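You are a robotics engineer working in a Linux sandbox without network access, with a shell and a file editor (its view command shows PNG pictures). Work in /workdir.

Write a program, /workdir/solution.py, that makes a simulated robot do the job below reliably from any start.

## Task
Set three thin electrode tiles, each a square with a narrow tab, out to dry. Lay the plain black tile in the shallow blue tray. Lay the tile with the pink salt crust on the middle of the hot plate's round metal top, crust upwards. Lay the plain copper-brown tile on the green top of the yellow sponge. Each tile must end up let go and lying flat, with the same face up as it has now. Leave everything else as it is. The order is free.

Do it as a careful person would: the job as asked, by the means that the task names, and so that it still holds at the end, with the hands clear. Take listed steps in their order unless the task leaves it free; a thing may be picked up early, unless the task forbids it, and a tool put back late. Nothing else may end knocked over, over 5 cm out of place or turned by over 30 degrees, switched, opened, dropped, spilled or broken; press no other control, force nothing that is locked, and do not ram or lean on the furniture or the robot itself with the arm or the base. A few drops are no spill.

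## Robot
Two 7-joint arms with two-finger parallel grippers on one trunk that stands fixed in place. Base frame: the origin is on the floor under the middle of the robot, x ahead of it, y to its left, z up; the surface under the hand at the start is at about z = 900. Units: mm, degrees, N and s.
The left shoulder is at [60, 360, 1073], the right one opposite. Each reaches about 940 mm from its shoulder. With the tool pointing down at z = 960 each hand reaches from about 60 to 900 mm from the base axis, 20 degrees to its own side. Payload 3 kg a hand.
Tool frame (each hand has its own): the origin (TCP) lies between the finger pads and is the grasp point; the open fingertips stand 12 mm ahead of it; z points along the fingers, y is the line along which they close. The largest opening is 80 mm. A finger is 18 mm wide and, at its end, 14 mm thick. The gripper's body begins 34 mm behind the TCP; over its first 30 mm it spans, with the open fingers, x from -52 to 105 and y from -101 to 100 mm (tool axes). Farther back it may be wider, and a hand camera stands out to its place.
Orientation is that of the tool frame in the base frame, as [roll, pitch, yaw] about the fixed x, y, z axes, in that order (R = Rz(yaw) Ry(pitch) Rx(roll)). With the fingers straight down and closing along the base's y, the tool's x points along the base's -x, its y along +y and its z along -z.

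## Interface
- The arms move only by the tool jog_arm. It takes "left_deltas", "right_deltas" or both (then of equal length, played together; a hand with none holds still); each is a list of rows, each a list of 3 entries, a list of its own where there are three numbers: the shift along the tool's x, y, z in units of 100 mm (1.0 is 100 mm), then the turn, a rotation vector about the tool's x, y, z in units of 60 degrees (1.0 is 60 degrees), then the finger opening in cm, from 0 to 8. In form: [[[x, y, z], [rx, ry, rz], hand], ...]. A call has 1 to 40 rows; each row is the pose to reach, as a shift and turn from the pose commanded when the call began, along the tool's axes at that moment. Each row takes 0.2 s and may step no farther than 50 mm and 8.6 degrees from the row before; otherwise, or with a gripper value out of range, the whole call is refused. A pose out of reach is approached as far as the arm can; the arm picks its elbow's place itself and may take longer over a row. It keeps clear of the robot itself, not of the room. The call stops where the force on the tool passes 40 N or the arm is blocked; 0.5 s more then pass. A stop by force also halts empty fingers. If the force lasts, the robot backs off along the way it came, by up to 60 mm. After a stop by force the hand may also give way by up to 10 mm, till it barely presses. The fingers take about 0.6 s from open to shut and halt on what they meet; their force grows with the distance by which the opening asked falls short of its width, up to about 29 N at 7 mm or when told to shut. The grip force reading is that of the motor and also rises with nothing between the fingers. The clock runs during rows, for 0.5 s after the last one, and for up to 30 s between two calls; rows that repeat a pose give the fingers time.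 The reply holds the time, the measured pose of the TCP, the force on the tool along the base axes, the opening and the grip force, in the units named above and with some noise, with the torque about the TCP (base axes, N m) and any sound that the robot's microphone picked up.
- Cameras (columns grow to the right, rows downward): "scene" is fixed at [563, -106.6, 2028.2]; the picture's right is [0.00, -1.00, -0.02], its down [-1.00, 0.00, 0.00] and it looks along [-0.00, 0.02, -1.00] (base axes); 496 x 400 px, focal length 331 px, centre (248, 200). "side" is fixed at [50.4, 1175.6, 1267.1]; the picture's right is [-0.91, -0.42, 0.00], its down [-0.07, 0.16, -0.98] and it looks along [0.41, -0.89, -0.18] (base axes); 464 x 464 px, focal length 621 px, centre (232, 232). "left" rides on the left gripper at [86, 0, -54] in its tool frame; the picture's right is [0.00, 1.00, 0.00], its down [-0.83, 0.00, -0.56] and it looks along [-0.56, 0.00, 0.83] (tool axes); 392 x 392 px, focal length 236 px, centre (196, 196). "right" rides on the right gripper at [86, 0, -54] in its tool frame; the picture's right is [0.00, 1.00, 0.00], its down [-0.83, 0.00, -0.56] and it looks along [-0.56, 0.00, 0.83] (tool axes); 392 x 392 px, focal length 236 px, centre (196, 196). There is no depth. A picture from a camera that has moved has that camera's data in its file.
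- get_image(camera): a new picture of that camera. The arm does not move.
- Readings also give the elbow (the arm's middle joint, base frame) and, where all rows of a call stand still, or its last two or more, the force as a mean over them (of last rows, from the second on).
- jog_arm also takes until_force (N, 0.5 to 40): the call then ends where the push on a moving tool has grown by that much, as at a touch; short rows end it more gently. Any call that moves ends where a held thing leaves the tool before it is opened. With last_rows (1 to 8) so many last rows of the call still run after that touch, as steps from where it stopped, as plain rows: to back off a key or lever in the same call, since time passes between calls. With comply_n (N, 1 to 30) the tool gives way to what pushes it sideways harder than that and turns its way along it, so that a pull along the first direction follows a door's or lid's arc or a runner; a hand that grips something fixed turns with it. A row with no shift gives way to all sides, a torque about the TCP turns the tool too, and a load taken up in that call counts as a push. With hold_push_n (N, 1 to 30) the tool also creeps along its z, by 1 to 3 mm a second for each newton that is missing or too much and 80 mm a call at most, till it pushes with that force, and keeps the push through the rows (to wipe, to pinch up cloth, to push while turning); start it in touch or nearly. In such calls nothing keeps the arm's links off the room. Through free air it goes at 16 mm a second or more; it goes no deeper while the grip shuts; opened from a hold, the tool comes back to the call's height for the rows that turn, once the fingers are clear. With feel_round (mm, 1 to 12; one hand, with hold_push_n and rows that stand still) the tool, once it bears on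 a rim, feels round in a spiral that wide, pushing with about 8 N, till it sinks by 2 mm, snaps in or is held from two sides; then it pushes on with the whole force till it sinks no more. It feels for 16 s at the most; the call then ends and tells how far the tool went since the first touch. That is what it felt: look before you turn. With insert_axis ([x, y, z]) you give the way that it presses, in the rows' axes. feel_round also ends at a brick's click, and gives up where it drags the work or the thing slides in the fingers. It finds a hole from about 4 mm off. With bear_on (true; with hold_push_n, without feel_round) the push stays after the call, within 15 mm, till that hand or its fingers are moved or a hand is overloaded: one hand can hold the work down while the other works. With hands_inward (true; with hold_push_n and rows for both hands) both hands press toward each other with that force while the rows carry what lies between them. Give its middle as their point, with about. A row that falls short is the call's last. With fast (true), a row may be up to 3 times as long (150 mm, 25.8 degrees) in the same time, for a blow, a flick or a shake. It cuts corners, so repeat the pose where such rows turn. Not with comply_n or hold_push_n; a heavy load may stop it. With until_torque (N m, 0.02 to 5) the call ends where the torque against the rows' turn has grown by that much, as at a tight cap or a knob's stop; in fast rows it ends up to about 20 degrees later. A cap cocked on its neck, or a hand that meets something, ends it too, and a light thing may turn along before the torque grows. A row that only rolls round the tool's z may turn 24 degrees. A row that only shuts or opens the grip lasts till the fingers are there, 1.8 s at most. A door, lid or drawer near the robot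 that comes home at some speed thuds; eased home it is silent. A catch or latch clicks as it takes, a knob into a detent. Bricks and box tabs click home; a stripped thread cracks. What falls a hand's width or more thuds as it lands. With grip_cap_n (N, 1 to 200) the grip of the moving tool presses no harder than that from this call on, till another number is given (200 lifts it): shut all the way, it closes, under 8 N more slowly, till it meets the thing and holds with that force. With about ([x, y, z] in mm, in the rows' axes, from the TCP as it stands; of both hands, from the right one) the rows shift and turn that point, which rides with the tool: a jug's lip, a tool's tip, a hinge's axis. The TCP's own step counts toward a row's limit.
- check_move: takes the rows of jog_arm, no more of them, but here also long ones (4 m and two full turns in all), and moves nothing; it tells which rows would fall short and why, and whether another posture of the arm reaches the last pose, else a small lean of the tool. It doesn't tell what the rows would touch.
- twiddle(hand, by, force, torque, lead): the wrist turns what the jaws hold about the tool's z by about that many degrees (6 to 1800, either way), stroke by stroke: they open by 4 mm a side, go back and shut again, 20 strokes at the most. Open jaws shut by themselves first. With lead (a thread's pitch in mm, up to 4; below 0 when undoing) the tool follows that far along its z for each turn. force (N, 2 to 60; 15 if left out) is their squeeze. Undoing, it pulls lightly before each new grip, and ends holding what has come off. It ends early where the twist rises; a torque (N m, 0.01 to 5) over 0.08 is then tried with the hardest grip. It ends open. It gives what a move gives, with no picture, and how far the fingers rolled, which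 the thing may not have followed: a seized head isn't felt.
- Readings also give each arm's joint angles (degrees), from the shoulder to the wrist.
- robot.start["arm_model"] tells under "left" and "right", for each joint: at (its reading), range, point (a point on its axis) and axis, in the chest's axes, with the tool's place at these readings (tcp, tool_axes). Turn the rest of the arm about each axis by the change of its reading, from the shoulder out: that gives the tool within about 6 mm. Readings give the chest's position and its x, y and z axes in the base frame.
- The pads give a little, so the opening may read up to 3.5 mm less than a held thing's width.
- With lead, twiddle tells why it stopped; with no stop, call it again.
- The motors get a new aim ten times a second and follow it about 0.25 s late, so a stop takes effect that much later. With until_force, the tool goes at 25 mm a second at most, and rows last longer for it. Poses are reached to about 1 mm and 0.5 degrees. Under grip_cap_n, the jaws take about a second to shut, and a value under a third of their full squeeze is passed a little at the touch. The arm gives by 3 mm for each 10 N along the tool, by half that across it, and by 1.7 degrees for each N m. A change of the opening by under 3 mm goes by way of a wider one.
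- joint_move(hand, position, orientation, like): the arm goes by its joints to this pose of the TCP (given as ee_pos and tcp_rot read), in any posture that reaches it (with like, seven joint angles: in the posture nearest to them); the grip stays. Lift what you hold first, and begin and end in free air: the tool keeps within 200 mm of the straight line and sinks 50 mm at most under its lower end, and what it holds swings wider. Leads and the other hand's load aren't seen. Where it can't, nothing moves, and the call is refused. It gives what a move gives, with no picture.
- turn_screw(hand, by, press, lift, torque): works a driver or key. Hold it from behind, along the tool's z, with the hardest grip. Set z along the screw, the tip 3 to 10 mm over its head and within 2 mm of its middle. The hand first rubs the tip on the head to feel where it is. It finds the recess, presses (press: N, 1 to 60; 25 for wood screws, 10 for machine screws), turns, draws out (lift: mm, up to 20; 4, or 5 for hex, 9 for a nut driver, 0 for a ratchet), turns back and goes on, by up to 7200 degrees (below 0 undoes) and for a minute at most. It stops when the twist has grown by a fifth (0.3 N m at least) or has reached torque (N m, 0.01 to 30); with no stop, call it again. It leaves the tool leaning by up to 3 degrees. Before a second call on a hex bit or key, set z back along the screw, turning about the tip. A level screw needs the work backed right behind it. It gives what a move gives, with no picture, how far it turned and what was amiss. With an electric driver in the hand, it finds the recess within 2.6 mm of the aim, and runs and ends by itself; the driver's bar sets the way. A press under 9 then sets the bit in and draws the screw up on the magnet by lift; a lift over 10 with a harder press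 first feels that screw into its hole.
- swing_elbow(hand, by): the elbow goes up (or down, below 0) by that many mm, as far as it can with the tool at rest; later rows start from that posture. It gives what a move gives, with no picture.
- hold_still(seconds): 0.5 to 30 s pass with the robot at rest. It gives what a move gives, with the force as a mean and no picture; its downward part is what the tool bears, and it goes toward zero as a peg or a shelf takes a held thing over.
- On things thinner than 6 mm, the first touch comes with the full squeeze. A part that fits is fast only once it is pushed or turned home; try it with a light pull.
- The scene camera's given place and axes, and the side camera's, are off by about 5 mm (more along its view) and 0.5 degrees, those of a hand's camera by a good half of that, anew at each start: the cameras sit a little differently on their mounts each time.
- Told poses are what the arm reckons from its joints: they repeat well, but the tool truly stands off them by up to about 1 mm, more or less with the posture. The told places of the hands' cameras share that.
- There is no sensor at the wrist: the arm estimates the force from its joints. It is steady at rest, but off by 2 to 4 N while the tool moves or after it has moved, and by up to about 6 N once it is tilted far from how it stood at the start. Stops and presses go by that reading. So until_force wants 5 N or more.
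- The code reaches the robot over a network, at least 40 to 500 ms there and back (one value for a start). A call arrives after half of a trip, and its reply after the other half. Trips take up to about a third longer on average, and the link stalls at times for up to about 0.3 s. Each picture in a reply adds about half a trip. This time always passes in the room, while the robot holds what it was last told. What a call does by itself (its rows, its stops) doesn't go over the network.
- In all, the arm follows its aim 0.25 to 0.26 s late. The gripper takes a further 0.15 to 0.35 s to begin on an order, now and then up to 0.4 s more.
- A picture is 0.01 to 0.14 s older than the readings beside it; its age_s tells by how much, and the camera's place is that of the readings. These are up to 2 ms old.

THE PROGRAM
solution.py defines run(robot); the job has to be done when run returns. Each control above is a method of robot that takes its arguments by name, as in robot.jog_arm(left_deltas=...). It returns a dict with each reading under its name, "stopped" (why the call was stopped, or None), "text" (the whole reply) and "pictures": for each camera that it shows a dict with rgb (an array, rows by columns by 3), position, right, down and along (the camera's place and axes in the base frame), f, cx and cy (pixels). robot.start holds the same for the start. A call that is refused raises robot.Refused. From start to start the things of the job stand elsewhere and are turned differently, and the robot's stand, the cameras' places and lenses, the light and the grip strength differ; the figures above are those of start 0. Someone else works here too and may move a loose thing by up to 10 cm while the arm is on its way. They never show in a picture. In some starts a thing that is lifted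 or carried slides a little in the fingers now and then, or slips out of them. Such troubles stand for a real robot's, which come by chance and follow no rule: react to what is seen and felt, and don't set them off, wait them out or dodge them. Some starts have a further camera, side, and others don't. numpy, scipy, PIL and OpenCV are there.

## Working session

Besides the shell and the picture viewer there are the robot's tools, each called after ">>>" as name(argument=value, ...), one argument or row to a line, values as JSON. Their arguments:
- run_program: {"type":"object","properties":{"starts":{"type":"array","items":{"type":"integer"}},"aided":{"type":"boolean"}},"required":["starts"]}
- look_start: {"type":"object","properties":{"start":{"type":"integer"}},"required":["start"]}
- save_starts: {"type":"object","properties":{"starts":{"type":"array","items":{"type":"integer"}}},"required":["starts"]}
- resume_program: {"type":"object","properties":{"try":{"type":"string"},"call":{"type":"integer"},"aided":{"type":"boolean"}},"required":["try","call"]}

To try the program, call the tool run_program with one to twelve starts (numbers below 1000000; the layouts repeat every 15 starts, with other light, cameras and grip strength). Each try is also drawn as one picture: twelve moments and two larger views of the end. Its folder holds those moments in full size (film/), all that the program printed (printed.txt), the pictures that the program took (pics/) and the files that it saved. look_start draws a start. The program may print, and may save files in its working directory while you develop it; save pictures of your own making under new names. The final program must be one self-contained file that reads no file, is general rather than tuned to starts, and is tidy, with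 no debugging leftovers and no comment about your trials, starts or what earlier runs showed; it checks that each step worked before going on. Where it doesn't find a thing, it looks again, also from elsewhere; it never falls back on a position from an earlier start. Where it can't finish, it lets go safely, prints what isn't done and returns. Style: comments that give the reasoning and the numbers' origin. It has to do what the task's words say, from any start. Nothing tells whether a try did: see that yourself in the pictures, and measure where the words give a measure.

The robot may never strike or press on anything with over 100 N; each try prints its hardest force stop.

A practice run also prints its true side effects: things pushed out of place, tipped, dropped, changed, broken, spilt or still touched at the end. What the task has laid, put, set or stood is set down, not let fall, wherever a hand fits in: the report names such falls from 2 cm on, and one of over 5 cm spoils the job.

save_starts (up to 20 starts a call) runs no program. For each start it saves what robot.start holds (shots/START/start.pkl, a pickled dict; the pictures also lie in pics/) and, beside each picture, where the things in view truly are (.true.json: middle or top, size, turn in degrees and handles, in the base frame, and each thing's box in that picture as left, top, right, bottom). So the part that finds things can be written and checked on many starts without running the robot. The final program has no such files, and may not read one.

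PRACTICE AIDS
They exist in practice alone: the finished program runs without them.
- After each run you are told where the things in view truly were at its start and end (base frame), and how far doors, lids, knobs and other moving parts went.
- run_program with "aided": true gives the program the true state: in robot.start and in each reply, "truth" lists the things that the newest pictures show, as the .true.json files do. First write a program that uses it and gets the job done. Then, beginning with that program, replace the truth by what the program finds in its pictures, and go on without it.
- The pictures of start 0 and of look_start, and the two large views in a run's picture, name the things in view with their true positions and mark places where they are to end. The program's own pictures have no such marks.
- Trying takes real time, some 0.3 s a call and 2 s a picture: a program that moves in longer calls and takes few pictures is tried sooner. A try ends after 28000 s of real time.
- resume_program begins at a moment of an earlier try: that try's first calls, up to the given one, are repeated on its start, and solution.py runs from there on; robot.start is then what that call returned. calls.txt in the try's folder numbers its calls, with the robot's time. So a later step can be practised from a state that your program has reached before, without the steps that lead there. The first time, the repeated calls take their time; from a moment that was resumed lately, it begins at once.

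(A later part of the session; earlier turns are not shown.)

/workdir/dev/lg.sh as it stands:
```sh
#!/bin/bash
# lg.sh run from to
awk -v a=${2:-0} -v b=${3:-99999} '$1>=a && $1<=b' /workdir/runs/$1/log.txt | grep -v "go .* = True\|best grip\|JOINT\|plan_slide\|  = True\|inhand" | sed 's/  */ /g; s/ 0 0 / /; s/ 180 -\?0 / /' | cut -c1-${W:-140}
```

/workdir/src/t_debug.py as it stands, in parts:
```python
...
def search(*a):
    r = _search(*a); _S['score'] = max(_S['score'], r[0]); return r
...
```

>>> run_program(
  starts=[31,36,44,34,40,42],
  aided=true,
)

```text
start 31: the program ran to its end; ended at 1447 s after 586 calls; force stops 0; side effects: none; picture: runs/020_start31/film.png
truly, at the start (base frame, mm): graphite electrode middle [861.0, -142.0, 901.0], turned 164.0 degrees; parts tray middle [280.0, 220.0, 911.0], turned -23.0 degrees; salt-crusted titanium electrode middle [527.0, 87.0, 900.0], turned -98.0 degrees; hot plate top [580.0, 400.0, 980.0], turned -90.0 degrees; copper electrode middle [255.0, -199.0, 900.0], turned 71.0 degrees; sponge middle [345.0, -361.0, 916.0]; meter probe middle [585.0, -324.0, 985.0], turned -90.0 degrees; red screw cap middle [500.0, -250.0, 971.0], turned -90.0 degrees; white screw cap middle [490.0, -308.0, 971.0], turned -90.0 degrees; yellow screw cap middle [505.0, -175.0, 971.0], turned -90.0 degrees; blue bottle cap middle [760.0, 100.0, 1040.0], turned -175.0 degrees; measuring cylinder middle [800.0, 210.0, 1025.0], turned -90.0 degrees; bench scale middle [585.0, 225.0, 909.0], turned -90.0 degrees; red buffer jar middle [500.0, -250.0, 937.0], turned -90.0 degrees; hot plate middle [573.0, 400.0, 940.0], turned -90.0 degrees; sample jar middle [490.0, -308.0, 937.0], turned -90.0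 degrees
truly, at the end (base frame, mm): graphite electrode middle [280.0, 220.0, 905.0], turned -114.0 degrees; parts tray middle [280.0, 220.0, 911.0], turned -23.0 degrees; salt-crusted titanium electrode middle [573.0, 401.0, 980.0], turned -90.0 degrees; hot plate top [580.0, 400.0, 980.0], turned -90.0 degrees; copper electrode middle [334.0, -365.0, 933.0], turned -72.0 degrees; sponge middle [345.0, -361.0, 916.0]; green test lead middle [436.0, -767.0, 1095.0]; pump direction switch middle [313.0, -895.0, 1039.0], turned to 0.0 degrees (shut -25.0, open 25.0); tube clamp lever middle [274.0, -885.0, 1010.0], turned to -0.0 degrees (shut 0.0, open 70.0); green banana plug middle [527.0, -602.0, 1025.0], turned -90.0 degrees; yellow banana plug middle [545.0, -640.0, 1025.0], turned -90.0 degrees; counter zero key middle [500.0, -642.0, 983.0], slid to -0.0 (shut 0.0, open 2.0); flow cell middle [300.0, -997.0, 1143.0], turned -90.0 degrees; current knob middle [491.0, -630.0, 936.0], turned to 0.0 degrees (shut 0.0, open 270.0); bath time knob middle [466.0, 575.0, 926.0], turned to 0.0 degrees (shut 0.0, open 270.0); pump inlet tube middle [265.0, -872.0, 933.0]
truly, parts that move: bench scale tare button slides from 0 (shut) to 2 (open) mm: -0 at the start, -0 to -0 on the way, -0 at the end; heat knob turns from 0 (shut) to 270 (open) degrees: 0 at the start, 0 to 0 on the way, 0 at the end; bath time knob turns from 0 (shut) to 270 (open) degrees: 0 at the start, 0 to 0 on the way, 0 at the end; current knob turns from 0 (shut) to 270 (open) degrees: 0 at the start, 0 to 0 on the way, 0 at the end; bath start key slides from 0 (shut) to 2 (open) mm: -0 at the start, -0 to -0 on the way, -0 at the end; calibration key slides from 0 (shut) to 2 (open) mm: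 -0 at the start, -0 to -0 on the way, -0 at the end; meter power key slides from 0 (shut) to 2 (open) mm: -0 at the start, -0 to -0 on the way, -0 at the end; supply power switch turns from -12 (shut) to 12 (open) degrees: -12 at the start, -12 to -12 on the way, -12 at the end
Not done: laying the black tile on the blue tray; there is no room for the hand round it.

start 36: the program ran to its end; ended at 1399 s after 749 calls; force stops 0; side effects: none; picture: runs/020_start36/film.png
truly, at the start (base frame, mm): graphite electrode middle [907.0, -99.0, 901.0], turned 29.0 degrees; parts tray middle [271.0, -14.0, 911.0], turned -5.0 degrees; salt-crusted titanium electrode middle [527.0, -12.0, 900.0], turned -98.0 degrees; hot plate top [580.0, 300.0, 980.0], turned -90.0 degrees; copper electrode middle [277.0, -227.0, 900.0], turned -161.0 degrees; sponge middle [347.0, -387.0, 916.0]; yellow screw cap middle [505.0, -275.0, 971.0], turned -90.0 degrees; red screw cap middle [500.0, -350.0, 971.0], turned -90.0 degrees; meter probe middle [585.0, -424.0, 985.0], turned -90.0 degrees; white screw cap middle [490.0, -408.0, 971.0], turned -90.0 degrees; yellow buffer jar middle [505.0, -275.0, 937.0], turned -90.0 degrees; bench scale middle [585.0, 125.0, 909.0], turned -90.0 degrees; red buffer jar middle [500.0, -350.0, 937.0], turned -90.0 degrees; bench scale tare button middle [511.0, 76.0, 919.0], slid to -0.0 (shut 0.0, open 2.0); blue bottle cap middle [760.0, 0.0, 1040.0], turned -175.0 degrees; dial middle [700.0, -345.0, 948.0], turned to 0.0 degrees (shut 0.0, open 355.0)
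truly, at the end (base frame, mm): graphite electrode middle [272.0, -15.0, 905.0], turned -95.0 degrees; parts tray middle [271.0, -14.0, 911.0], turned -5.0 degrees; salt-crusted titanium electrode middle [571.0, 301.0, 980.0], turned -91.0 degrees; hot plate top [580.0, 300.0, 980.0], turned -90.0 degrees; copper electrode middle [211.0, -347.0, 900.0], turned -88.0 degrees; sponge middle [347.0, -387.0, 916.0]; green test lead middle [436.0, -867.0, 1095.0]; green banana plug middle [527.0, -702.0, 1025.0], turned -90.0 degrees; yellow banana plug middle [545.0, -740.0, 1025.0], turned -90.0 degrees; counter zero key middle [500.0, -742.0, 983.0], slid to -0.0 (shut 0.0, open 2.0); supply power switch middle [498.0, -638.0, 935.0], turned to -12.0 degrees (shut -12.0, open 12.0); output key middle [500.0, -674.0, 936.0], slid to -0.0 (shut 0.0, open 2.0); current knob middle [491.0, -730.0, 936.0], turned to 0.0 degrees (shut 0.0, open 270.0); bath time knob middle [466.0, 475.0, 926.0], turned to 0.0 degrees (shut 0.0, open 270.0); white screw cap middle [490.0, -408.0, 971.0], turned -90.0 degrees
truly, parts that move: bench scale tare button slides from 0 (shut) to 2 (open) mm: -0 at the start, -0 to -0 on the way, -0 at the end; dial turns from 0 (shut) to 355 (open) degrees: 0 at the start, 0 to 0 on the way, 0 at the end; heat knob turns from 0 (shut) to 270 (open) degrees: 0 at the start, 0 to 0 on the way, 0 at the end; bath time knob turns from 0 (shut) to 270 (open) degrees: 0 at the start, 0 to 0 on the way, 0 at the end; supply power switch turns from -12 (shut) to 12 (open) degrees: -12 at the start, -12 to -12 on the way, -12 at the end; output key slides from 0 (shut) to 2 (open) mm: -0 at the start, -0 to -0 on the way, -0 at the end; current knob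 turns from 0 (shut) to 270 (open) degrees: 0 at the start, 0 to 0 on the way, 0 at the end; bath start key slides from 0 (shut) to 2 (open) mm: -0 at the start, -0 to -0 on the way, -0 at the end
Not done: laying the copper tile on the sponge; it could not be slid to the bench's edge.

start 44: the program ran to its end; ended at 1527 s after 676 calls; force stops 0; side effects: none; picture: runs/020_start44/film.png
truly, at the start (base frame, mm): graphite electrode middle [880.0, 182.0, 901.0], turned -58.0 degrees; parts tray middle [393.0, 215.0, 911.0], turned -127.0 degrees; salt-crusted titanium electrode middle [527.0, 188.0, 900.0], turned -98.0 degrees; hot plate top [580.0, 500.0, 980.0], turned -90.0 degrees; copper electrode middle [388.0, -47.0, 900.0], turned 82.0 degrees; sponge middle [315.0, -313.0, 916.0]; yellow screw cap middle [505.0, -75.0, 971.0], turned -90.0 degrees; meter probe middle [585.0, -224.0, 985.0], turned -90.0 degrees; red screw cap middle [500.0, -150.0, 971.0], turned -90.0 degrees; dial middle [700.0, -145.0, 948.0], turned to 0.0 degrees (shut 0.0, open 355.0); yellow buffer jar middle [505.0, -75.0, 937.0], turned -90.0 degrees; thumb nut middle [575.0, 20.0, 933.0], turned -90.0 degrees; white screw cap middle [490.0, -208.0, 971.0], turned -90.0 degrees; red buffer jar middle [500.0, -150.0, 937.0], turned -90.0 degrees; kitchen timer middle [700.0, -145.0, 917.0], turned -90.0 degrees; heat knob middle [476.0, 460.0, 932.0], turned to 0.0 degrees (shut 0.0, open 270.0)
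truly, at the end (base frame, mm): graphite electrode middle [395.0, 214.0, 905.0], turned 141.0 degrees; parts tray middle [393.0, 214.0, 911.0], turned -129.0 degrees; salt-crusted titanium electrode middle [570.0, 497.0, 980.0], turned -90.0 degrees; hot plate top [580.0, 500.0, 980.0], turned -90.0 degrees; copper electrode middle [306.0, -302.0, 933.0], turned -145.0 degrees; sponge middle [315.0, -313.0, 916.0]; green test lead middle [436.0, -667.0, 1095.0]; pump direction switch middle [313.0, -795.0, 1039.0], turned to 0.0 degrees (shut -25.0, open 25.0); flow cell middle [301.0, -897.0, 1143.0], turned -90.0 degrees; tube clamp lever middle [274.0, -785.0, 1010.0], turned to -0.0 degrees (shut 0.0, open 70.0); pump speed knob middle [338.0, -866.0, 1041.0], turned to 135.0 degrees (shut 0.0, open 270.0); yellow test lead middle [490.0, -827.0, 1087.0]; peristaltic pump middle [364.0, -820.0, 982.0], turned -73.0 degrees; green banana plug middle [527.0, -502.0, 1025.0], turned -90.0 degrees; yellow banana plug middle [545.0, -540.0, 1025.0], turned -90.0 degrees; counter zero key middle [500.0, -542.0, 983.0], slid to -0.0 (shut 0.0, open 2.0)
truly, parts that move: dial turns from 0 (shut) to 355 (open) degrees: 0 at the start, 0 to 0 on the way, 0 at the end; heat knob turns from 0 (shut) to 270 (open) degrees: 0 at the start, 0 to 0 on the way, 0 at the end; bench scale tare button slides from 0 (shut) to 2 (open) mm: -0 at the start, -0 to -0 on the way, -0 at the end; bath time knob turns from 0 (shut) to 270 (open) degrees: 0 at the start, 0 to 0 on the way, 0 at the end; counter zero key slides from 0 (shut) to 2 (open) mm: -0 at the start, -0 to -0 on the way, -0 at the end; current knob turns from 0 (shut) to 270 (open) degrees: 0 at the start, 0 to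 0 on the way, 0 at the end; supply power switch turns from -12 (shut) to 12 (open) degrees: -12 at the start, -12 to -12 on the way, -12 at the end; output key slides from 0 (shut) to 2 (open) mm: -0 at the start, -0 to -0 on the way, -0 at the end

start 34: the program ran to its end; ended at 668 s after 345 calls; force stops 0; side effects: none; picture: runs/020_start34/film.png
truly, at the start (base frame, mm): graphite electrode middle [786.0, -95.0, 901.0], turned 5.0 degrees; parts tray middle [487.0, 396.0, 911.0], turned -99.0 degrees; salt-crusted titanium electrode middle [627.0, 87.0, 900.0], turned -98.0 degrees; hot plate top [680.0, 400.0, 980.0], turned -90.0 degrees; copper electrode middle [466.0, 48.0, 900.0], turned 5.0 degrees; sponge middle [438.0, -512.0, 916.0]; meter probe middle [685.0, -324.0, 985.0], turned -90.0 degrees; red screw cap middle [600.0, -250.0, 971.0], turned -90.0 degrees; yellow screw cap middle [605.0, -175.0, 971.0], turned -90.0 degrees; white screw cap middle [590.0, -308.0, 971.0], turned -90.0 degrees; heat knob middle [576.0, 360.0, 932.0], turned to 0.0 degrees (shut 0.0, open 270.0); red buffer jar middle [600.0, -250.0, 937.0], turned -90.0 degrees; yellow buffer jar middle [605.0, -175.0, 937.0], turned -90.0 degrees; sample jar middle [590.0, -308.0, 937.0], turned -90.0 degrees; dial middle [800.0, -245.0, 948.0], turned to 0.0 degrees (shut 0.0, open 355.0); meter power key middle [645.0, -375.0, 934.0], slid to -0.0 (shut 0.0, open 2.0)
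truly, at the end (base frame, mm): graphite electrode middle [471.0, 392.0, 905.0], turned -16.0 degrees; parts tray middle [469.0, 391.0, 911.0], turned -106.0 degrees; salt-crusted titanium electrode middle [673.0, 403.0, 980.0], turned -94.0 degrees; hot plate top [680.0, 400.0, 980.0], turned -90.0 degrees; copper electrode middle [435.0, -491.0, 933.0], turned -171.0 degrees; sponge middle [438.0, -512.0, 916.0]; green test lead middle [536.0, -767.0, 1095.0]; tube clamp lever middle [374.0, -885.0, 1010.0], turned to -0.0 degrees (shut 0.0, open 70.0); pump speed knob middle [438.0, -966.0, 1041.0], turned to 135.0 degrees (shut 0.0, open 270.0); green banana plug middle [627.0, -602.0, 1025.0], turned -90.0 degrees
truly, parts that move: heat knob turns from 0 (shut) to 270 (open) degrees: 0 at the start, 0 to 0 on the way, 0 at the end; dial turns from 0 (shut) to 355 (open) degrees: 0 at the start, 0 to 0 on the way, 0 at the end; meter power key slides from 0 (shut) to 2 (open) mm: -0 at the start, -0 to -0 on the way, -0 at the end; bench scale tare button slides from 0 (shut) to 2 (open) mm: -0 at the start, -0 to -0 on the way, -0 at the end; bath time knob turns from 0 (shut) to 270 (open) degrees: 0 at the start, 0 to 0 on the way, 0 at the end; top bench drawers bench drawer slides from 0 (shut) to 475 (open) mm: 0 at the start, 0 to 0 on the way, 0 at the end; bath start key slides from 0 (shut) to 2 (open) mm: -0 at the start, -0 to -0 on the way, -0 at the end; calibration key slides from 0 (shut) to 2 (open) mm: -0 at the start, -0 to -0 on the way, -0 at the end

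start 40: the program ran to its end; ended at 913 s after 363 calls; force stops 0; side effects: none; picture: runs/020_start40/film.png
truly, at the start (base frame, mm): graphite electrode middle [762.0, 54.0, 901.0], turned -78.0 degrees; parts tray middle [365.0, 344.0, 911.0], turned -81.0 degrees; salt-crusted titanium electrode middle [627.0, 138.0, 900.0], turned -98.0 degrees; hot plate top [680.0, 450.0, 980.0], turned -90.0 degrees; copper electrode middle [362.0, 123.0, 900.0], turned 98.0 degrees; sponge middle [359.0, -310.0, 916.0]; yellow screw cap middle [605.0, -125.0, 971.0], turned -90.0 degrees; red screw cap middle [600.0, -200.0, 971.0], turned -90.0 degrees; heat knob middle [576.0, 410.0, 932.0], turned to 0.0 degrees (shut 0.0, open 270.0); yellow buffer jar middle [605.0, -125.0, 937.0], turned -90.0 degrees; white screw cap middle [590.0, -258.0, 971.0], turned -90.0 degrees; red buffer jar middle [600.0, -200.0, 937.0], turned -90.0 degrees; thumb nut middle [595.0, -30.0, 933.0], turned -90.0 degrees; sample jar middle [590.0, -258.0, 937.0], turned -90.0 degrees; tube fitting middle [635.0, -40.0, 912.0], turned -90.0 degrees; hot plate middle [673.0, 450.0, 940.0], turned -90.0 degrees
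truly, at the end (base frame, mm): graphite electrode middle [365.0, 342.0, 905.0], turned 9.0 degrees; parts tray middle [365.0, 344.0, 911.0], turned -81.0 degrees; salt-crusted titanium electrode middle [671.0, 452.0, 980.0], turned -97.0 degrees; hot plate top [680.0, 450.0, 980.0], turned -90.0 degrees; copper electrode middle [366.0, -312.0, 933.0], turned 82.0 degrees; sponge middle [359.0, -310.0, 916.0]; green test lead middle [536.0, -717.0, 1095.0]; tube clamp lever middle [374.0, -835.0, 1010.0], turned to -0.0 degrees (shut 0.0, open 70.0); flow cell middle [401.0, -947.0, 1143.0], turned -90.0 degrees; pump track shoe middle [384.0, -895.0, 995.0], slid to -0.0 (shut 0.0, open 6.0); pump speed knob middle [438.0, -916.0, 1041.0], turned to 135.0 degrees (shut 0.0, open 270.0); pump rotor middle [387.0, -894.0, 962.0], turned to 0.0 degrees (shut 0.0, open 360.0); peristaltic pump middle [464.0, -870.0, 982.0], turned -73.0 degrees
truly, parts that move: heat knob turns from 0 (shut) to 270 (open) degrees: 0 at the start, 0 to 0 on the way, 0 at the end; bench scale tare button slides from 0 (shut) to 2 (open) mm: -0 at the start, -0 to -0 on the way, -0 at the end; bath time knob turns from 0 (shut) to 270 (open) degrees: 0 at the start, 0 to 0 on the way, 0 at the end; bath start key slides from 0 (shut) to 2 (open) mm: -0 at the start, -0 to -0 on the way, -0 at the end; current knob turns from 0 (shut) to 270 (open) degrees: 0 at the start, 0 to 0 on the way, 0 at the end; calibration key slides from 0 (shut) to 2 (open) mm: -0 at the start, -0 to -0 on the way, -0 at the end; meter power key slides from 0 (shut) to 2 (open) mm: -0 at the start, -0 to -0 on the way, -0 at the end; supply power switch turns from -12 (shut) to 12 (open) degrees: -12 at the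 start, -12 to -12 on the way, -12 at the end

start 42: the program ran to its end; ended at 773 s after 348 calls; force stops 0; side effects: none; picture: runs/020_start42/film.png
truly, at the start (base frame, mm): graphite electrode middle [784.0, -60.0, 901.0], turned 122.0 degrees; parts tray middle [501.0, 183.0, 911.0], turned 109.0 degrees; salt-crusted titanium electrode middle [627.0, 37.0, 900.0], turned -98.0 degrees; hot plate top [680.0, 350.0, 980.0], turned -90.0 degrees; copper electrode middle [485.0, -281.0, 900.0], turned 150.0 degrees; sponge middle [352.0, -363.0, 916.0]; yellow screw cap middle [605.0, -225.0, 971.0], turned -90.0 degrees; red screw cap middle [600.0, -300.0, 971.0], turned -90.0 degrees; white screw cap middle [590.0, -358.0, 971.0], turned -90.0 degrees; yellow buffer jar middle [605.0, -225.0, 937.0], turned -90.0 degrees; red buffer jar middle [600.0, -300.0, 937.0], turned -90.0 degrees; meter probe middle [685.0, -374.0, 985.0], turned -90.0 degrees; thumb nut middle [595.0, -130.0, 933.0], turned -90.0 degrees; sample jar middle [590.0, -358.0, 937.0], turned -90.0 degrees; heat knob middle [576.0, 310.0, 932.0], turned to 0.0 degrees (shut 0.0, open 270.0); tube fitting middle [635.0, -140.0, 912.0], turned -90.0 degrees
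truly, at the end (base frame, mm): graphite electrode middle [504.0, 183.0, 905.0], turned -161.0 degrees; parts tray middle [501.0, 183.0, 911.0], turned 109.0 degrees; salt-crusted titanium electrode middle [670.0, 350.0, 980.0], turned -89.0 degrees; hot plate top [680.0, 350.0, 980.0], turned -90.0 degrees; copper electrode middle [355.0, -372.0, 933.0], turned 21.0 degrees; sponge middle [352.0, -363.0, 916.0]; green test lead middle [536.0, -817.0, 1095.0]; green crocodile clip middle [438.0, -1004.0, 1187.0], turned -90.0 degrees; tube clamp lever middle [374.0, -935.0, 1010.0], turned to -0.0 degrees (shut 0.0, open 70.0); green banana plug middle [627.0, -652.0, 1025.0], turned -90.0 degrees
truly, parts that move: heat knob turns from 0 (shut) to 270 (open) degrees: 0 at the start, 0 to 0 on the way, 0 at the end; bench scale tare button slides from 0 (shut) to 2 (open) mm: -0 at the start, -0 to -0 on the way, -0 at the end; bath time knob turns from 0 (shut) to 270 (open) degrees: 0 at the start, 0 to 0 on the way, 0 at the end; top bench drawers bench drawer slides from 0 (shut) to 475 (open) mm: 0 at the start, 0 to 0 on the way, 0 at the end; bath start key slides from 0 (shut) to 2 (open) mm: -0 at the start, -0 to -0 on the way, -0 at the end; calibration key slides from 0 (shut) to 2 (open) mm: -0 at the start, -0 to -0 on the way, -0 at the end; meter power key slides from 0 (shut) to 2 (open) mm: -0 at the start, -0 to -0 on the way, -0 at the end; current knob turns from 0 (shut) to 270 (open) degrees: 0 at the start, 0 to 0 on the way, 0 at the end
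```

```bash
cd /workdir; W=130 dev/lg.sh 020_start36 170 640 | head -90
```

```text
 214 find copper 1 #51 0.58 0.98 [283 -247 901 109] err 0.4 -2.1 -0.4 z900.0
 220 lower l [283 -247 913 31] 5 = 0.20 touch
 222 find copper 1 #52 0.29 0.95 [263 -247 901 131] err -0.6 -2.2 -0.4 z900.0
 224 find copper 1 #53 0.30 0.93 [251 -245 901 150] err 0.5 -2.0 0.3 z900.0
 227 find copper 1 #54 0.30 0.91 [228 -247 901 173] err 0.3 -2.3 0.8 z900.0
 229 find copper 1 #55 0.51 1.00 [226 -245 901 173] err 0.5 -1.8 0.5 z900.0
 229 pick l copper grip10/6 [56 -0 5 0]
 232 CHECK left hand would fall short: row 1, 2, 3, 4, 5, 6, 7, 8, 9 (row 1: the arm would meet the other arm; short by 6.0 mm and
 232 CHECK left hand would fall short: row 1, 2, 3, 4, 5, 6, 7, 8, 9 (row 1: the arm would meet the other arm; short by 4.0 mm and
 232 CHECK left hand would fall short: row 9 (row 9: the arm would meet the other arm; short by 6.0 mm and 4.0 degrees; no clear p
 232 CHECK left hand would fall short: row 1, 2, 3, 4, 5, 6, 7, 8, 9 (row 1: the arm would meet the other arm; short by 15.0 mm an
 232 CHECK left hand would fall short: row 1, 2, 3, 4, 5, 6, 7, 8, 9 (row 1: the arm would meet the other arm; short by 8.0 mm and
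 232 CHECK left hand would fall short: row 1, 2, 3, 4, 5, 6, 7, 8, 9 (row 1: the arm would meet the other arm; short by 10.0 mm an
 232 go l [170 -238 936 173] = False q4 109
 243 CHECK left hand would fall short: row 21 (row 21: the arm would meet the other arm; short by 6.0 mm and 0.0 degrees; no clear
 243 CHECK left hand would fall short: row 21 (row 21: the arm would meet the other arm; short by 8.0 mm and 0.0 degrees; no clear
 243 CHECK left hand would fall short: row 21 (row 21: the arm would meet the other arm; short by 6.0 mm and 0.0 degrees; no clear
 243 CHECK left hand would fall short: row 21 (row 21: the arm would meet the other arm; short by 10.0 mm and 0.0 degrees; no clea
 243 CHECK left hand would fall short: row 21 (row 21: the arm would meet the other arm; short by 11.0 mm and 0.0 degrees; no clea
 243 CHECK left hand would fall short: row 21 (row 21: the arm would meet the other arm; short by 9.0 mm and 0.0 degrees; no clear
 243 go l [170 -238 936 173] = False q4 120
 243 = False 
 243 fetch copper
 243 bring_to_edge copper l
 243 slide copper slide(l 28 to [228 -279 901 183] hold [0 0 12 -219])
 265 find copper 1 #56 0.49 1.00 [226 -245 901 82] err 0.7 -0.9 -89.9 z900.0
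 265 locate copper
 297 find copper 3 #59 0.73 0.98/0.97 [225 -243 901 173] err -0.6 0.7 0.5 z900.0
 321 lower l [225 -243 913 -47] 5 = 0.30 touch
 323 STOP stopped in row 6 (left hand): the arm was blocked (hand on something outside); the command
 324 find copper 1 #60 0.48 1.00 [228 -269 901 85] err 1.0 -1.4 -90.6 z900.0
 324 locate copper
 355 find copper 3 #63 0.73 0.97/0.98 [227 -267 901 175] err -0.4 -0.1 -0.6 z900.0
 355 slide copper slide(l 28 to [228 -279 901 183] hold [-0 0 12 -109])
 380 find copper 1 #64 0.44 0.98 [228 -270 901 175] err 0.4 -2.2 -0.7 z900.0
 385 lower l [228 -270 913 67] 5 = 0.30 touch
 387 find copper 1 #65 0.22 0.70 [234 -275 901 2] err 7.1 -1.4 -177.2 z900.0
 389 find copper 1 #66 0.43 1.00 [227 -275 901 179] err 0.3 -1.6 -0.1 z900.0
 389 pick l copper grip10/6 [56 -0 5 0]
 392 CHECK left hand would fall short: row 2, 3, 4, 5, 6, 7, 8, 9, 10, 11, 12 (row 2: the arm would meet the other arm; short by 4
 392 CHECK left hand would fall short: row 2, 3, 4, 5, 6, 7, 8, 9, 10, 11, 12 (row 2: the arm would meet the other arm; short by 2
 392 CHECK left hand would fall short: row 1, 2, 3, 4, 5, 6, 7, 8, 9, 10, 11, 12 (row 1: the arm would meet the other arm; short b
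 392 CHECK left hand would fall short: row 2, 3, 4, 5, 6, 7, 8, 9, 10, 11, 12 (row 2: the arm would meet the other arm; short by 4
 392 CHECK left hand would fall short: row 2, 3, 4, 5, 6, 7, 8, 9, 10, 11, 12 (row 2: the arm would meet the other arm; short by 5
 392 CHECK left hand would fall short: row 2, 3, 4, 5, 6, 7, 8, 9, 10, 11, 12 (row 2: the arm would meet the other arm; short by 8
 392 go l [171 -274 936 179] = False q4 101
 403 CHECK left hand would fall short: row 22 (row 22: the arm would meet the other arm; short by 39.0 mm and 0.0 degrees; no clea
 403 CHECK left hand would fall short: row 22 (row 22: the arm would meet the other arm; short by 46.0 mm and 0.0 degrees; no clea
 403 CHECK left hand would fall short: row 22 (row 22: the arm would meet the other arm; short by 46.0 mm and 0.0 degrees; no clea
 403 CHECK left hand would fall short: row 22 (row 22: the arm would meet the other arm; short by 31.0 mm and 0.0 degrees; no clea
 403 CHECK left hand would fall short: row 21, 22 (row 21: the arm would meet the other arm; short by 21.0 mm and 0.0 degrees; no 
 403 CHECK left hand would fall short: row 21, 22 (row 21: the arm would meet the other arm; short by 39.0 mm and 0.0 degrees; no 
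 403 go l [171 -274 936 179] = False q4 121
 403 = False 
 403 fetch copper
 403 bring_to_edge copper l
 403 slide copper slide(l 28 to [228 -315 901 183] hold [-0 -0 12 -51])
 423 find copper 1 #67 0.54 0.98 [227 -275 901 180] err 0.4 -1.3 0.7 z900.0
 428 lower l [227 -275 913 129] 5 = 0.20 touch
 430 find copper 1 #68 0.25 0.98 [228 -298 901 181] err 0.4 -1.9 -0.0 z900.0
 432 find copper 1 #69 0.30 0.95 [228 -315 901 183] err 0.6 -0.8 0.2 z900.0
 434 find copper 1 #70 0.46 1.00 [228 -315 901 183] err 0.3 -2.1 0.0 z900.0
 434 pick l copper grip10/6 [56 -0 5 0]
 436 CHECK left hand would fall short: row 5, 6, 7 (row 5: the arm would meet the other arm; short by 4.0 mm and 4.0 degrees; no c
 436 CHECK left hand would fall short: row 4, 5, 6, 7 (row 4: the arm would meet the other arm; short by 8.0 mm and 7.0 degrees; n
 436 CHECK left hand would fall short: row 5, 6, 7 (row 5: the arm would meet the other arm; short by 4.0 mm and 4.0 degrees; no c
 436 CHECK left hand would fall short: row 4, 5, 6, 7 (row 4: the arm would meet the other arm; short by 8.0 mm and 7.0 degrees; n
 436 CHECK left hand would fall short: row 4, 5, 6, 7 (row 4: the arm would meet the other arm; short by 8.0 mm and 7.0 degrees; n
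 436 CHECK left hand would fall short: row 6, 7 (row 6: the arm would meet the other arm; short by 9.0 mm and 7.0 degrees; no clea
 436 go l [172 -318 936 183] = False q4 88
 451 STOP stopped (left hand): the arm was blocked; the commanded pose is now the measured one
 451 go l [172 -318 936 183] = False q4 76
 451 = False 
 451 fetch copper
 451 bring_to_edge copper l
 451 slide copper slide(l 28 to [228 -361 901 183] hold [-0 -0 12 -55])
 460 CHECK left hand would fall short: row 12, 18, 19, 20, 21, 22 (row 12: the arm would meet the robot's body; short by 19.0 mm a
 460 go l [228 -315 943 128] = False q4 76
 481 find copper 1 #71 0.56 1.00 [228 -315 901 183] err 0.3 -2.3 0.3 z900.0
 487 lower l [228 -315 913 128] 5 = 0.20 touch
 489 find copper 1 #72 0.29 0.93 [230 -333 901 183] err 0.3 -1.2 -0.1 z900.0
 491 find copper 1 #73 0.27 0.93 [230 -347 901 183] err 0.2 -0.7 0.5 z900.0
 493 find copper 1 #74 0.48 0.97 [230 -348 901 182] err 0.1 -1.3 0.1 z900.0
 493 pick l copper grip10/6 [56 -0 5 0]
 496 CHECK left hand would fall short: row 3, 4, 5, 6, 7 (row 3: the arm would meet the other arm; short by 10.0 mm and 10.0 degre
 496 CHECK left hand would fall short: row 6, 7 (row 6: the arm would meet the other arm; short by 17.0 mm and 9.0 degrees; no cle
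 496 CHECK left hand would fall short: row 3, 4, 5, 6, 7 (row 3: the arm would meet the other arm; short by 6.0 mm and 6.0 degrees
 496 CHECK left hand would fall short: row 4, 5, 6, 7 (row 4: the arm would meet the other arm; short by 7.0 mm and 7.0 degrees; n
 496 CHECK left hand would fall short: row 6, 7 (row 6: the arm would meet the other arm; short by 14.0 mm and 8.0 degrees; no cle
 496 CHECK left hand would fall short: row 4, 5, 6, 7 (row 4: the arm would meet the other arm; short by 6.0 mm and 6.0 degrees; n
```

```bash
cd /workdir; W=150 dev/lg.sh 020_start31 560 1500 | grep -v "^ *[0-9]* = \|locate\|fetch" | head -100
```

```text
 568 find salt 1 #85 0.45 0.95 [298 44 901 174] err -0.6 -0.7 0.0 z900.0
 574 lower l [298 44 913 218] 5 = 0.40 touch
 576 find salt 1 #86 0.18 0.97 [279 41 901 174] err -1.0 -1.3 0.2 z900.0
 578 find salt 1 #87 0.13 0.88 [238 32 901 175] err 1.6 -1.5 -0.4 z900.0
 580 find salt 1 #88 0.35 0.89 [235 33 901 175] err -1.5 -0.6 -0.3 z900.0
 580 pick l salt grip10/6 [56 -0 5 0]
 586 find salt 1 #89 0.52 0.75 [234 33 901 175] err -2.0 -0.6 -0.2 z900.0
 591 lower l [179 38 906 175] 0 = 0.00 None
 598 lay l
 606 find hot 1 #90 0.30 0.71 [580 400 980 -0] 
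 610 lower l [534 400 993 180] = 0.22 None
 610 release l [590 400 981 180]
 634 find salt 3 #93 0.69 0.86/0.90 [590 400 981 180] err -1.9 -1.3 0.3 z980.0
 634 free_up black
 634 way_out black = way(2872 to [764 -309 903 74] [13 15 14 19 22 25 22 21 17 17 20]) 
 634 plan_drag way(2872 to [764 -309 903 74] [13 15 14 19 22 25 22 21 17 17 20]) = slide(r 8 to [839 -174 903 0 0 74] hold [-65 -38 30 199 9 112]) 
 634 slide black slide(r 8 to [839 -174 903 74] hold [-65 -38 30 199 9 112])
 683 find black 1 #94 0.28 0.61 [956 -198 903 266] err 99.9 -38.7 -167.7 z901.0
 703 find black 3 #97 0.63 0.84/0.93 [855 -159 903 74] err -0.4 0.9 0.1 z901.0
 718 lower r [874 -232 933 199 9 186] 5 = -1.68 None
 722 find black 1 #98 0.28 0.69 [902 -275 903 87] err 62.3 -100.4 14.1 z901.0
 739 find black 3 #101 0.63 0.84/0.95 [839 -174 903 74] err -0.2 1.2 0.5 z901.0
 739 free_up black
 739 way_out black = way(2703 to [764 -309 903 74] [14 15 17 17 19 18 19 15 17 18]) 
 739 plan_drag way(2703 to [764 -309 903 74] [14 15 17 17 19 18 19 15 17 18]) = slide(r 15 to [839 -189 903 0 0 74] hold [-42 -38 29 198 7 113]) 
 739 slide black slide(r 15 to [839 -189 903 74] hold [-42 -38 29 198 7 113])
 776 find black 1 #102 0.39 1.00 [839 -173 903 163] err -0.7 1.6 90.3 z901.0
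 795 find black 3 #105 0.62 0.87/0.93 [839 -173 903 74] err -0.3 1.2 0.5 z901.0
 806 lower r [863 -225 932 198 7 187] 5 = -1.75 None
 809 find black 1 #106 0.33 1.00 [838 -188 903 163] err -1.6 1.2 89.7 z901.0
 824 find black 3 #109 0.72 0.95/0.97 [839 -188 903 73] err -0.8 0.6 -0.2 z901.0
 824 free_up black
 824 way_out black = way(2628 to [809 -308 903 73] [13 17 21 19 20 23 24 23 21]) 
 824 plan_drag way(2628 to [809 -308 903 73] [13 17 21 19 20 23 24 23 21]) = slide(r 12 to [794 -248 903 0 0 73] hold [-66 -12 34 156 -14 263]) 
 824 slide black slide(r 12 to [794 -248 903 73] hold [-66 -12 34 156 -14 263])
 858 find black 1 #110 0.21 0.79 [896 -216 903 74] err 56.8 -27.1 1.1 z901.0
 875 find black 3 #113 0.58 0.82/0.95 [839 -188 903 73] err -0.6 0.9 -0.2 z901.0
 888 lower r [831 -255 937 156 -14 335] 5 = -1.91 None
 893 find black 1 #114 0.24 0.50 NONE
 906 find black 3 #117 0.56 0.78/0.86 [793 -247 903 73] err 0.1 0.7 0.5 z901.0
 906 free_up black
 906 way_out black = way(2272 to [808 -307 903 73] [20 18 19 19 23]) 
 906 plan_drag way(2272 to [808 -307 903 73] [20 18 19 19 23]) = slide(r 17 to [808 -277 903 0 0 73] hold [-41 -2 42 144 -16 250]) 
 906 slide black slide(r 17 to [808 -277 903 73] hold [-41 -2 42 144 -16 250])
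 944 find black 1 #118 0.25 0.64 [700 -335 903 27] err -93.1 -87.1 -45.8 z901.0
 959 find black 3 #121 0.58 0.82/0.91 [793 -247 903 73] err -0.1 0.5 0.4 z901.0
 973 lower r [783 -287 945 144 -16 323] 5 = -1.02 touch
 977 find black 1 #122 0.23 0.71 [840 -378 903 0] err 32.2 -100.3 -72.9 z901.0
 993 find black 3 #125 0.66 0.80/0.91 [808 -276 903 73] err 0.0 1.3 -0.2 z901.0
 993 free_up black
 993 way_out black = way(2403 to [763 -291 903 73] [24 20 18 18]) 
 993 plan_drag way(2403 to [763 -291 903 73] [24 20 18 18]) = slide(r 21 to [793 -276 903 0 0 73] hold [-19 -4 41 147 -13 256]) 
 993 slide black slide(r 21 to [793 -276 903 73] hold [-19 -4 41 147 -13 256])
1032 find black 1 #126 0.33 0.95 [808 -276 903 73] err 0.4 1.3 -0.1 z901.0
1038 lower r [806 -296 944 147 -13 329] 5 = -2.02 None
1042 find black 1 #127 0.34 1.00 [793 -277 903 73] err 0.2 1.3 -0.1 z901.0
1042 free_up black
1042 way_out black = way(2725 to [763 -352 903 73] [19 19 19 20 22 22]) 
1042 plan_drag way(2725 to [763 -352 903 73] [19 19 19 20 22 22]) = slide(r 17 to [793 -307 903 0 0 73] hold [-15 6 42 144 -20 244]) 
1042 slide black slide(r 17 to [793 -307 903 73] hold [-15 6 42 144 -20 244])
1075 find black 1 #128 0.30 1.00 [793 -278 903 73] err 0.6 0.9 0.1 z901.0
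1081 lower r [783 -290 945 144 -20 317] 5 = -1.17 touch
1085 find black 1 #129 0.32 0.95 [793 -307 903 72] err 0.8 0.5 0.2 z901.0
1085 free_up black
1085 way_out black = way(2127 to [763 -307 903 72] [17 16 17]) 
1085 plan_drag way(2127 to [763 -307 903 72] [17 16 17]) = slide(r 17 to [763 -307 903 0 0 72] hold [-56 9 36 153 -15 261]) 
1085 slide black slide(r 17 to [763 -307 903 72] hold [-56 9 36 153 -15 261])
1117 find black 1 #130 0.24 0.60 [668 -381 903 334] err -124.5 -73.2 -97.8 z901.0
1130 find black 3 #133 0.68 0.93/0.94 [793 -307 903 72] err 0.3 1.0 0.3 z901.0
1146 lower r [767 -358 939 153 -15 334] 5 = 0.18 touch
1149 find black 1 #134 0.29 0.59 [658 -383 903 261] err -103.9 -75.2 -171.2 z901.0
1166 find black 3 #137 0.56 0.87/0.86 [762 -306 903 72] err 0.1 1.9 0.4 z901.0
1166 pick r black grip62/0 [0 19 10 180 -11 90]
1172 find black 1 #138 0.49 0.97 [763 -306 903 72] err 1.2 1.4 0.2 z901.0
1178 lower r [745 -300 913 180 -11 162] 4 = 0.94 touch
1185 set_aside r
1198 lower r [393 79 914 180 -11 274] = -0.06 None
1198 release r [392 99 903 183]
1231 find black 3 #141 0.76 0.99/1.00 [391 97 903 184] err -1.8 -1.4 -0.4 z901.0
1231 pick r black grip10/0 [52 -0 9 0]
1250 find black 1 #142 0.69 0.96 [391 99 903 184] err -1.6 0.3 -0.4 z901.0
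1256 lower r [339 95 912 184] 4 = -0.10 touch
1262 lay r
1264 find blue 1 #143 0.52 1.00 [279 221 921 156] err -1.3 0.8 -0.6 z911.0
1269 STOP stopped in row 7 (right hand): the held thing left the tool; the commanded pose is now the
1306 find black 3 #146 0.50 0.66/0.67 [296 210 903 156] err -1.0 -2.8 -0.2 z905.0
1306 free_up black
1306 way_out black = way(58345 to [296 210 903 156] [-9]) 
1306 move_vessel_off black way(58345 to [296 210 903 156] [-9])
1306 let_go 
1341 look_again copper
1372 find copper 3 #149 0.72 1.00/1.00 [352 -359 933 198] err 0.3 -0.0 -0.3 z933.0
1372 look_again salt
1404 find salt 3 #152 0.71 0.90/0.91 [590 400 981 180] err -1.7 -1.3 0.2 z980.0
1404 free_up black
1404 way_out black = way(58403 to [296 210 903 156] [-9]) 
1404 move_vessel_off black way(58403 to [296 210 903 156] [-9])
1404 let_go 
1447 END
```

```bash
cd /workdir; cat > dev/odd.sh <<'E'
#!/bin/bash
# anomalies of runs
for r in "$@"; do echo "== $r"; python - $r <<'P'
import sys,re
last=''
for l in open('/workdir/runs/%s/log.txt'%sys.argv[1]):
    t=re.sub(' +',' ',l.rstrip()).replace(' 0 0 ',' ').replace(' 180 0 ',' ').replace(' 180 -0 ',' ')
    m=re.search(r'err (\S+) (\S+) (\S+)',t); bad=False
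    if m:
        x,y,a=map(float,m.groups()); bad=max(abs(x),abs(y))>(3.5 if 'inhand' in t else 5) or (abs(a)>5 and 'sponge' not in t)
    m=re.search(r'tilt (\S+)',t)
    if m and m.group(1)!='None' and float(m.group(1))>4: bad=True
    m=re.search(r'lower .* = (\S+)',t)
    if m and abs(float(m.group(1)))>2.4: bad=True
    if 'CHECK' in t:
        t=re.sub(r'left hand would fall short: row [0-9, ]*|right hand would fall short: row [0-9, ]*|row \d+: ','',t)
        if 'CHECK' in last: continue
    if bad or re.search(r'STOP|NONE|go .*False|CHECK|Trace|Error|let_go|move_vessel|shift_v|move_tray|set_aside|pick |room ',t): print(t[:125])
    last=t
P
done
E
chmod +x dev/odd.sh; dev/odd.sh 020_start44 020_start34 020_start40 020_start42
```

```text
== 020_start44
 111 room 206 960 ['[809 68 982 0]30', '[636 -331 972 0]32']
 192 room 206 960 ['[809 69 982 0]29', '[636 -331 972 0]32']
 304 find copper 1 #57 0.21 1.00 [253 -17 901 -3] err 0.0 -1.6 90.4 z900.0
 332 pick l copper grip10/6 [56 -0 5 0]
 356 STOP stopped in row 11 (left hand): the held thing left the tool; the commanded pose is now the
 423 find copper 1 #68 0.54 1.00 [293 -52 901 80] err 1.1 -1.2 -90.2 z900.0
 480 find copper 1 #72 0.27 1.00 [282 -52 901 83] err 1.0 -1.2 -90.4 z900.0
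 482 find copper 1 #73 0.50 1.00 [282 -53 901 82] err 1.7 -1.0 -89.6 z900.0
 547 pick l copper grip10/6 [56 -0 5 0]
 607 move_tray 160 20
 743 find salt 1 #101 0.39 0.69 [321 95 901 265] err -0.0 -4.3 89.8 z900.0
 778 find salt 1 #105 0.25 0.66 [279 67 901 264] err -0.3 -1.1 89.8 z900.0
 829 find salt 1 #114 0.40 0.83 [229 41 901 86] err 1.0 -0.6 -90.0 z900.0
 845 pick l salt grip10/6 [56 -0 5 0]
 866 STOP stopped in row 17 (left hand): the held thing left the tool; the commanded pose is now the
 930 find salt 1 #125 0.45 0.86 [317 103 901 87] err 0.9 -1.5 -90.1 z900.0
 965 find salt 1 #129 0.20 0.69 [274 71 901 88] err -1.7 -1.3 -89.5 z900.0
 999 pick l salt grip10/6 [56 -0 5 0]
1088 move_vessel_off black way(54701 to [882 205 903 212] [2 4])
1088 shift_vessel beaker slide(l 21 to [622 -64 982 0] hold [-0 0 -8 180 -12 -46])
1239 find black 1 #146 0.24 1.00 [821 131 903 123] err 0.1 -1.3 -90.1 z901.0
1275 find black 1 #150 0.25 0.57 [819 150 903 171] err 73.1 93.0 -42.1 z901.0
1291 pick l black grip62/0 [-0 -19 9 270]
1309 set_aside l
1342 pick l black grip10/0 [52 -0 9 0]
1478 shift_vessel beaker slide(l 0 to [809 69 982 0] hold [-0 0 -8 180 -12 -46])
== 020_start34
 107 room 306 1058 ['[930 436 982 0]25', '[879 450 993 0]28', '[934 -425 958 0]22', '[906 -481 962 0]29', '[904 -29 970 0]26'
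 174 room 306 1058 ['[930 436 982 0]25', '[909 -29 974 0]28', '[876 446 998 0]31']
 226 pick r copper grip10/6 [56 -0 5 0]
 250 find sponge 1 #57 0.43 0.85 [437 -500 932 99] err -1.4 11.6 8.6 z916.0
 372 pick l salt grip10/6 [56 -0 5 0]
 425 move_tray 20 12
 461 pick r black grip62/0 [-0 -19 10 180 -4 270]
 489 set_aside r
 538 pick l black grip10/0 [52 -0 9 0]
 570 inhand err -1.6 -0.3 0.5 z932.0 exp z936.0 tilt 6 gap 8.6
== 020_start40
 144 room 304 1062 ['[881 498 996 0]30', '[904 20 974 0]24']
 248 room 304 1062 ['[929 485 990 0]26', '[800 -194 963 0]32', '[908 18 970 0]28']
 325 go r [332 118 943 314] = False q4 119
 325 go r [260 -640 1280 180] = False q4 119
 335 go r [260 -640 1280 180] = False q4 116
 337 go r [260 -640 1280 180] = False q4 112
 401 find copper 1 #60 0.23 0.75 [331 116 901 21] err -3.6 -2.2 -90.2 z900.0
 476 pick r copper grip10/6 [56 -0 5 0]
 573 find salt 1 #77 0.16 0.57 [562 135 901 5] err 5.7 1.6 -169.4 z900.0
 628 find salt 1 #84 0.15 0.68 [397 103 901 89] err 0.9 0.8 -88.2 z900.0
 660 pick l salt grip10/6 [56 -0 5 0]
 717 pick r black grip10/0 [52 -0 9 0]
== 020_start42
 125 room 304 1058 ['[908 440 996 0]32', '[907 -81 974 0]27', '[875 -485 996 0]26']
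 200 room 304 1058 ['[906 -81 978 0]27', '[882 -493 993 0]26', '[799 -295 963 0]32', '[907 439 996 0]31']
 288 pick r copper grip10/6 [56 -0 5 0]
 315 inhand err 1.4 -3.7 0.2 z1028.0 exp z1027.4 tilt 1 gap 9.1
 496 find salt 1 #80 0.17 0.81 [335 35 901 270] err -0.5 -2.7 94.8 z900.0
 498 pick l salt grip10/6 [56 -0 5 0]
 555 pick r black grip62/0 [-0 -0 11 180 -15 0]
 597 set_aside r
 644 pick l black grip10/0 [52 -0 9 0]
```

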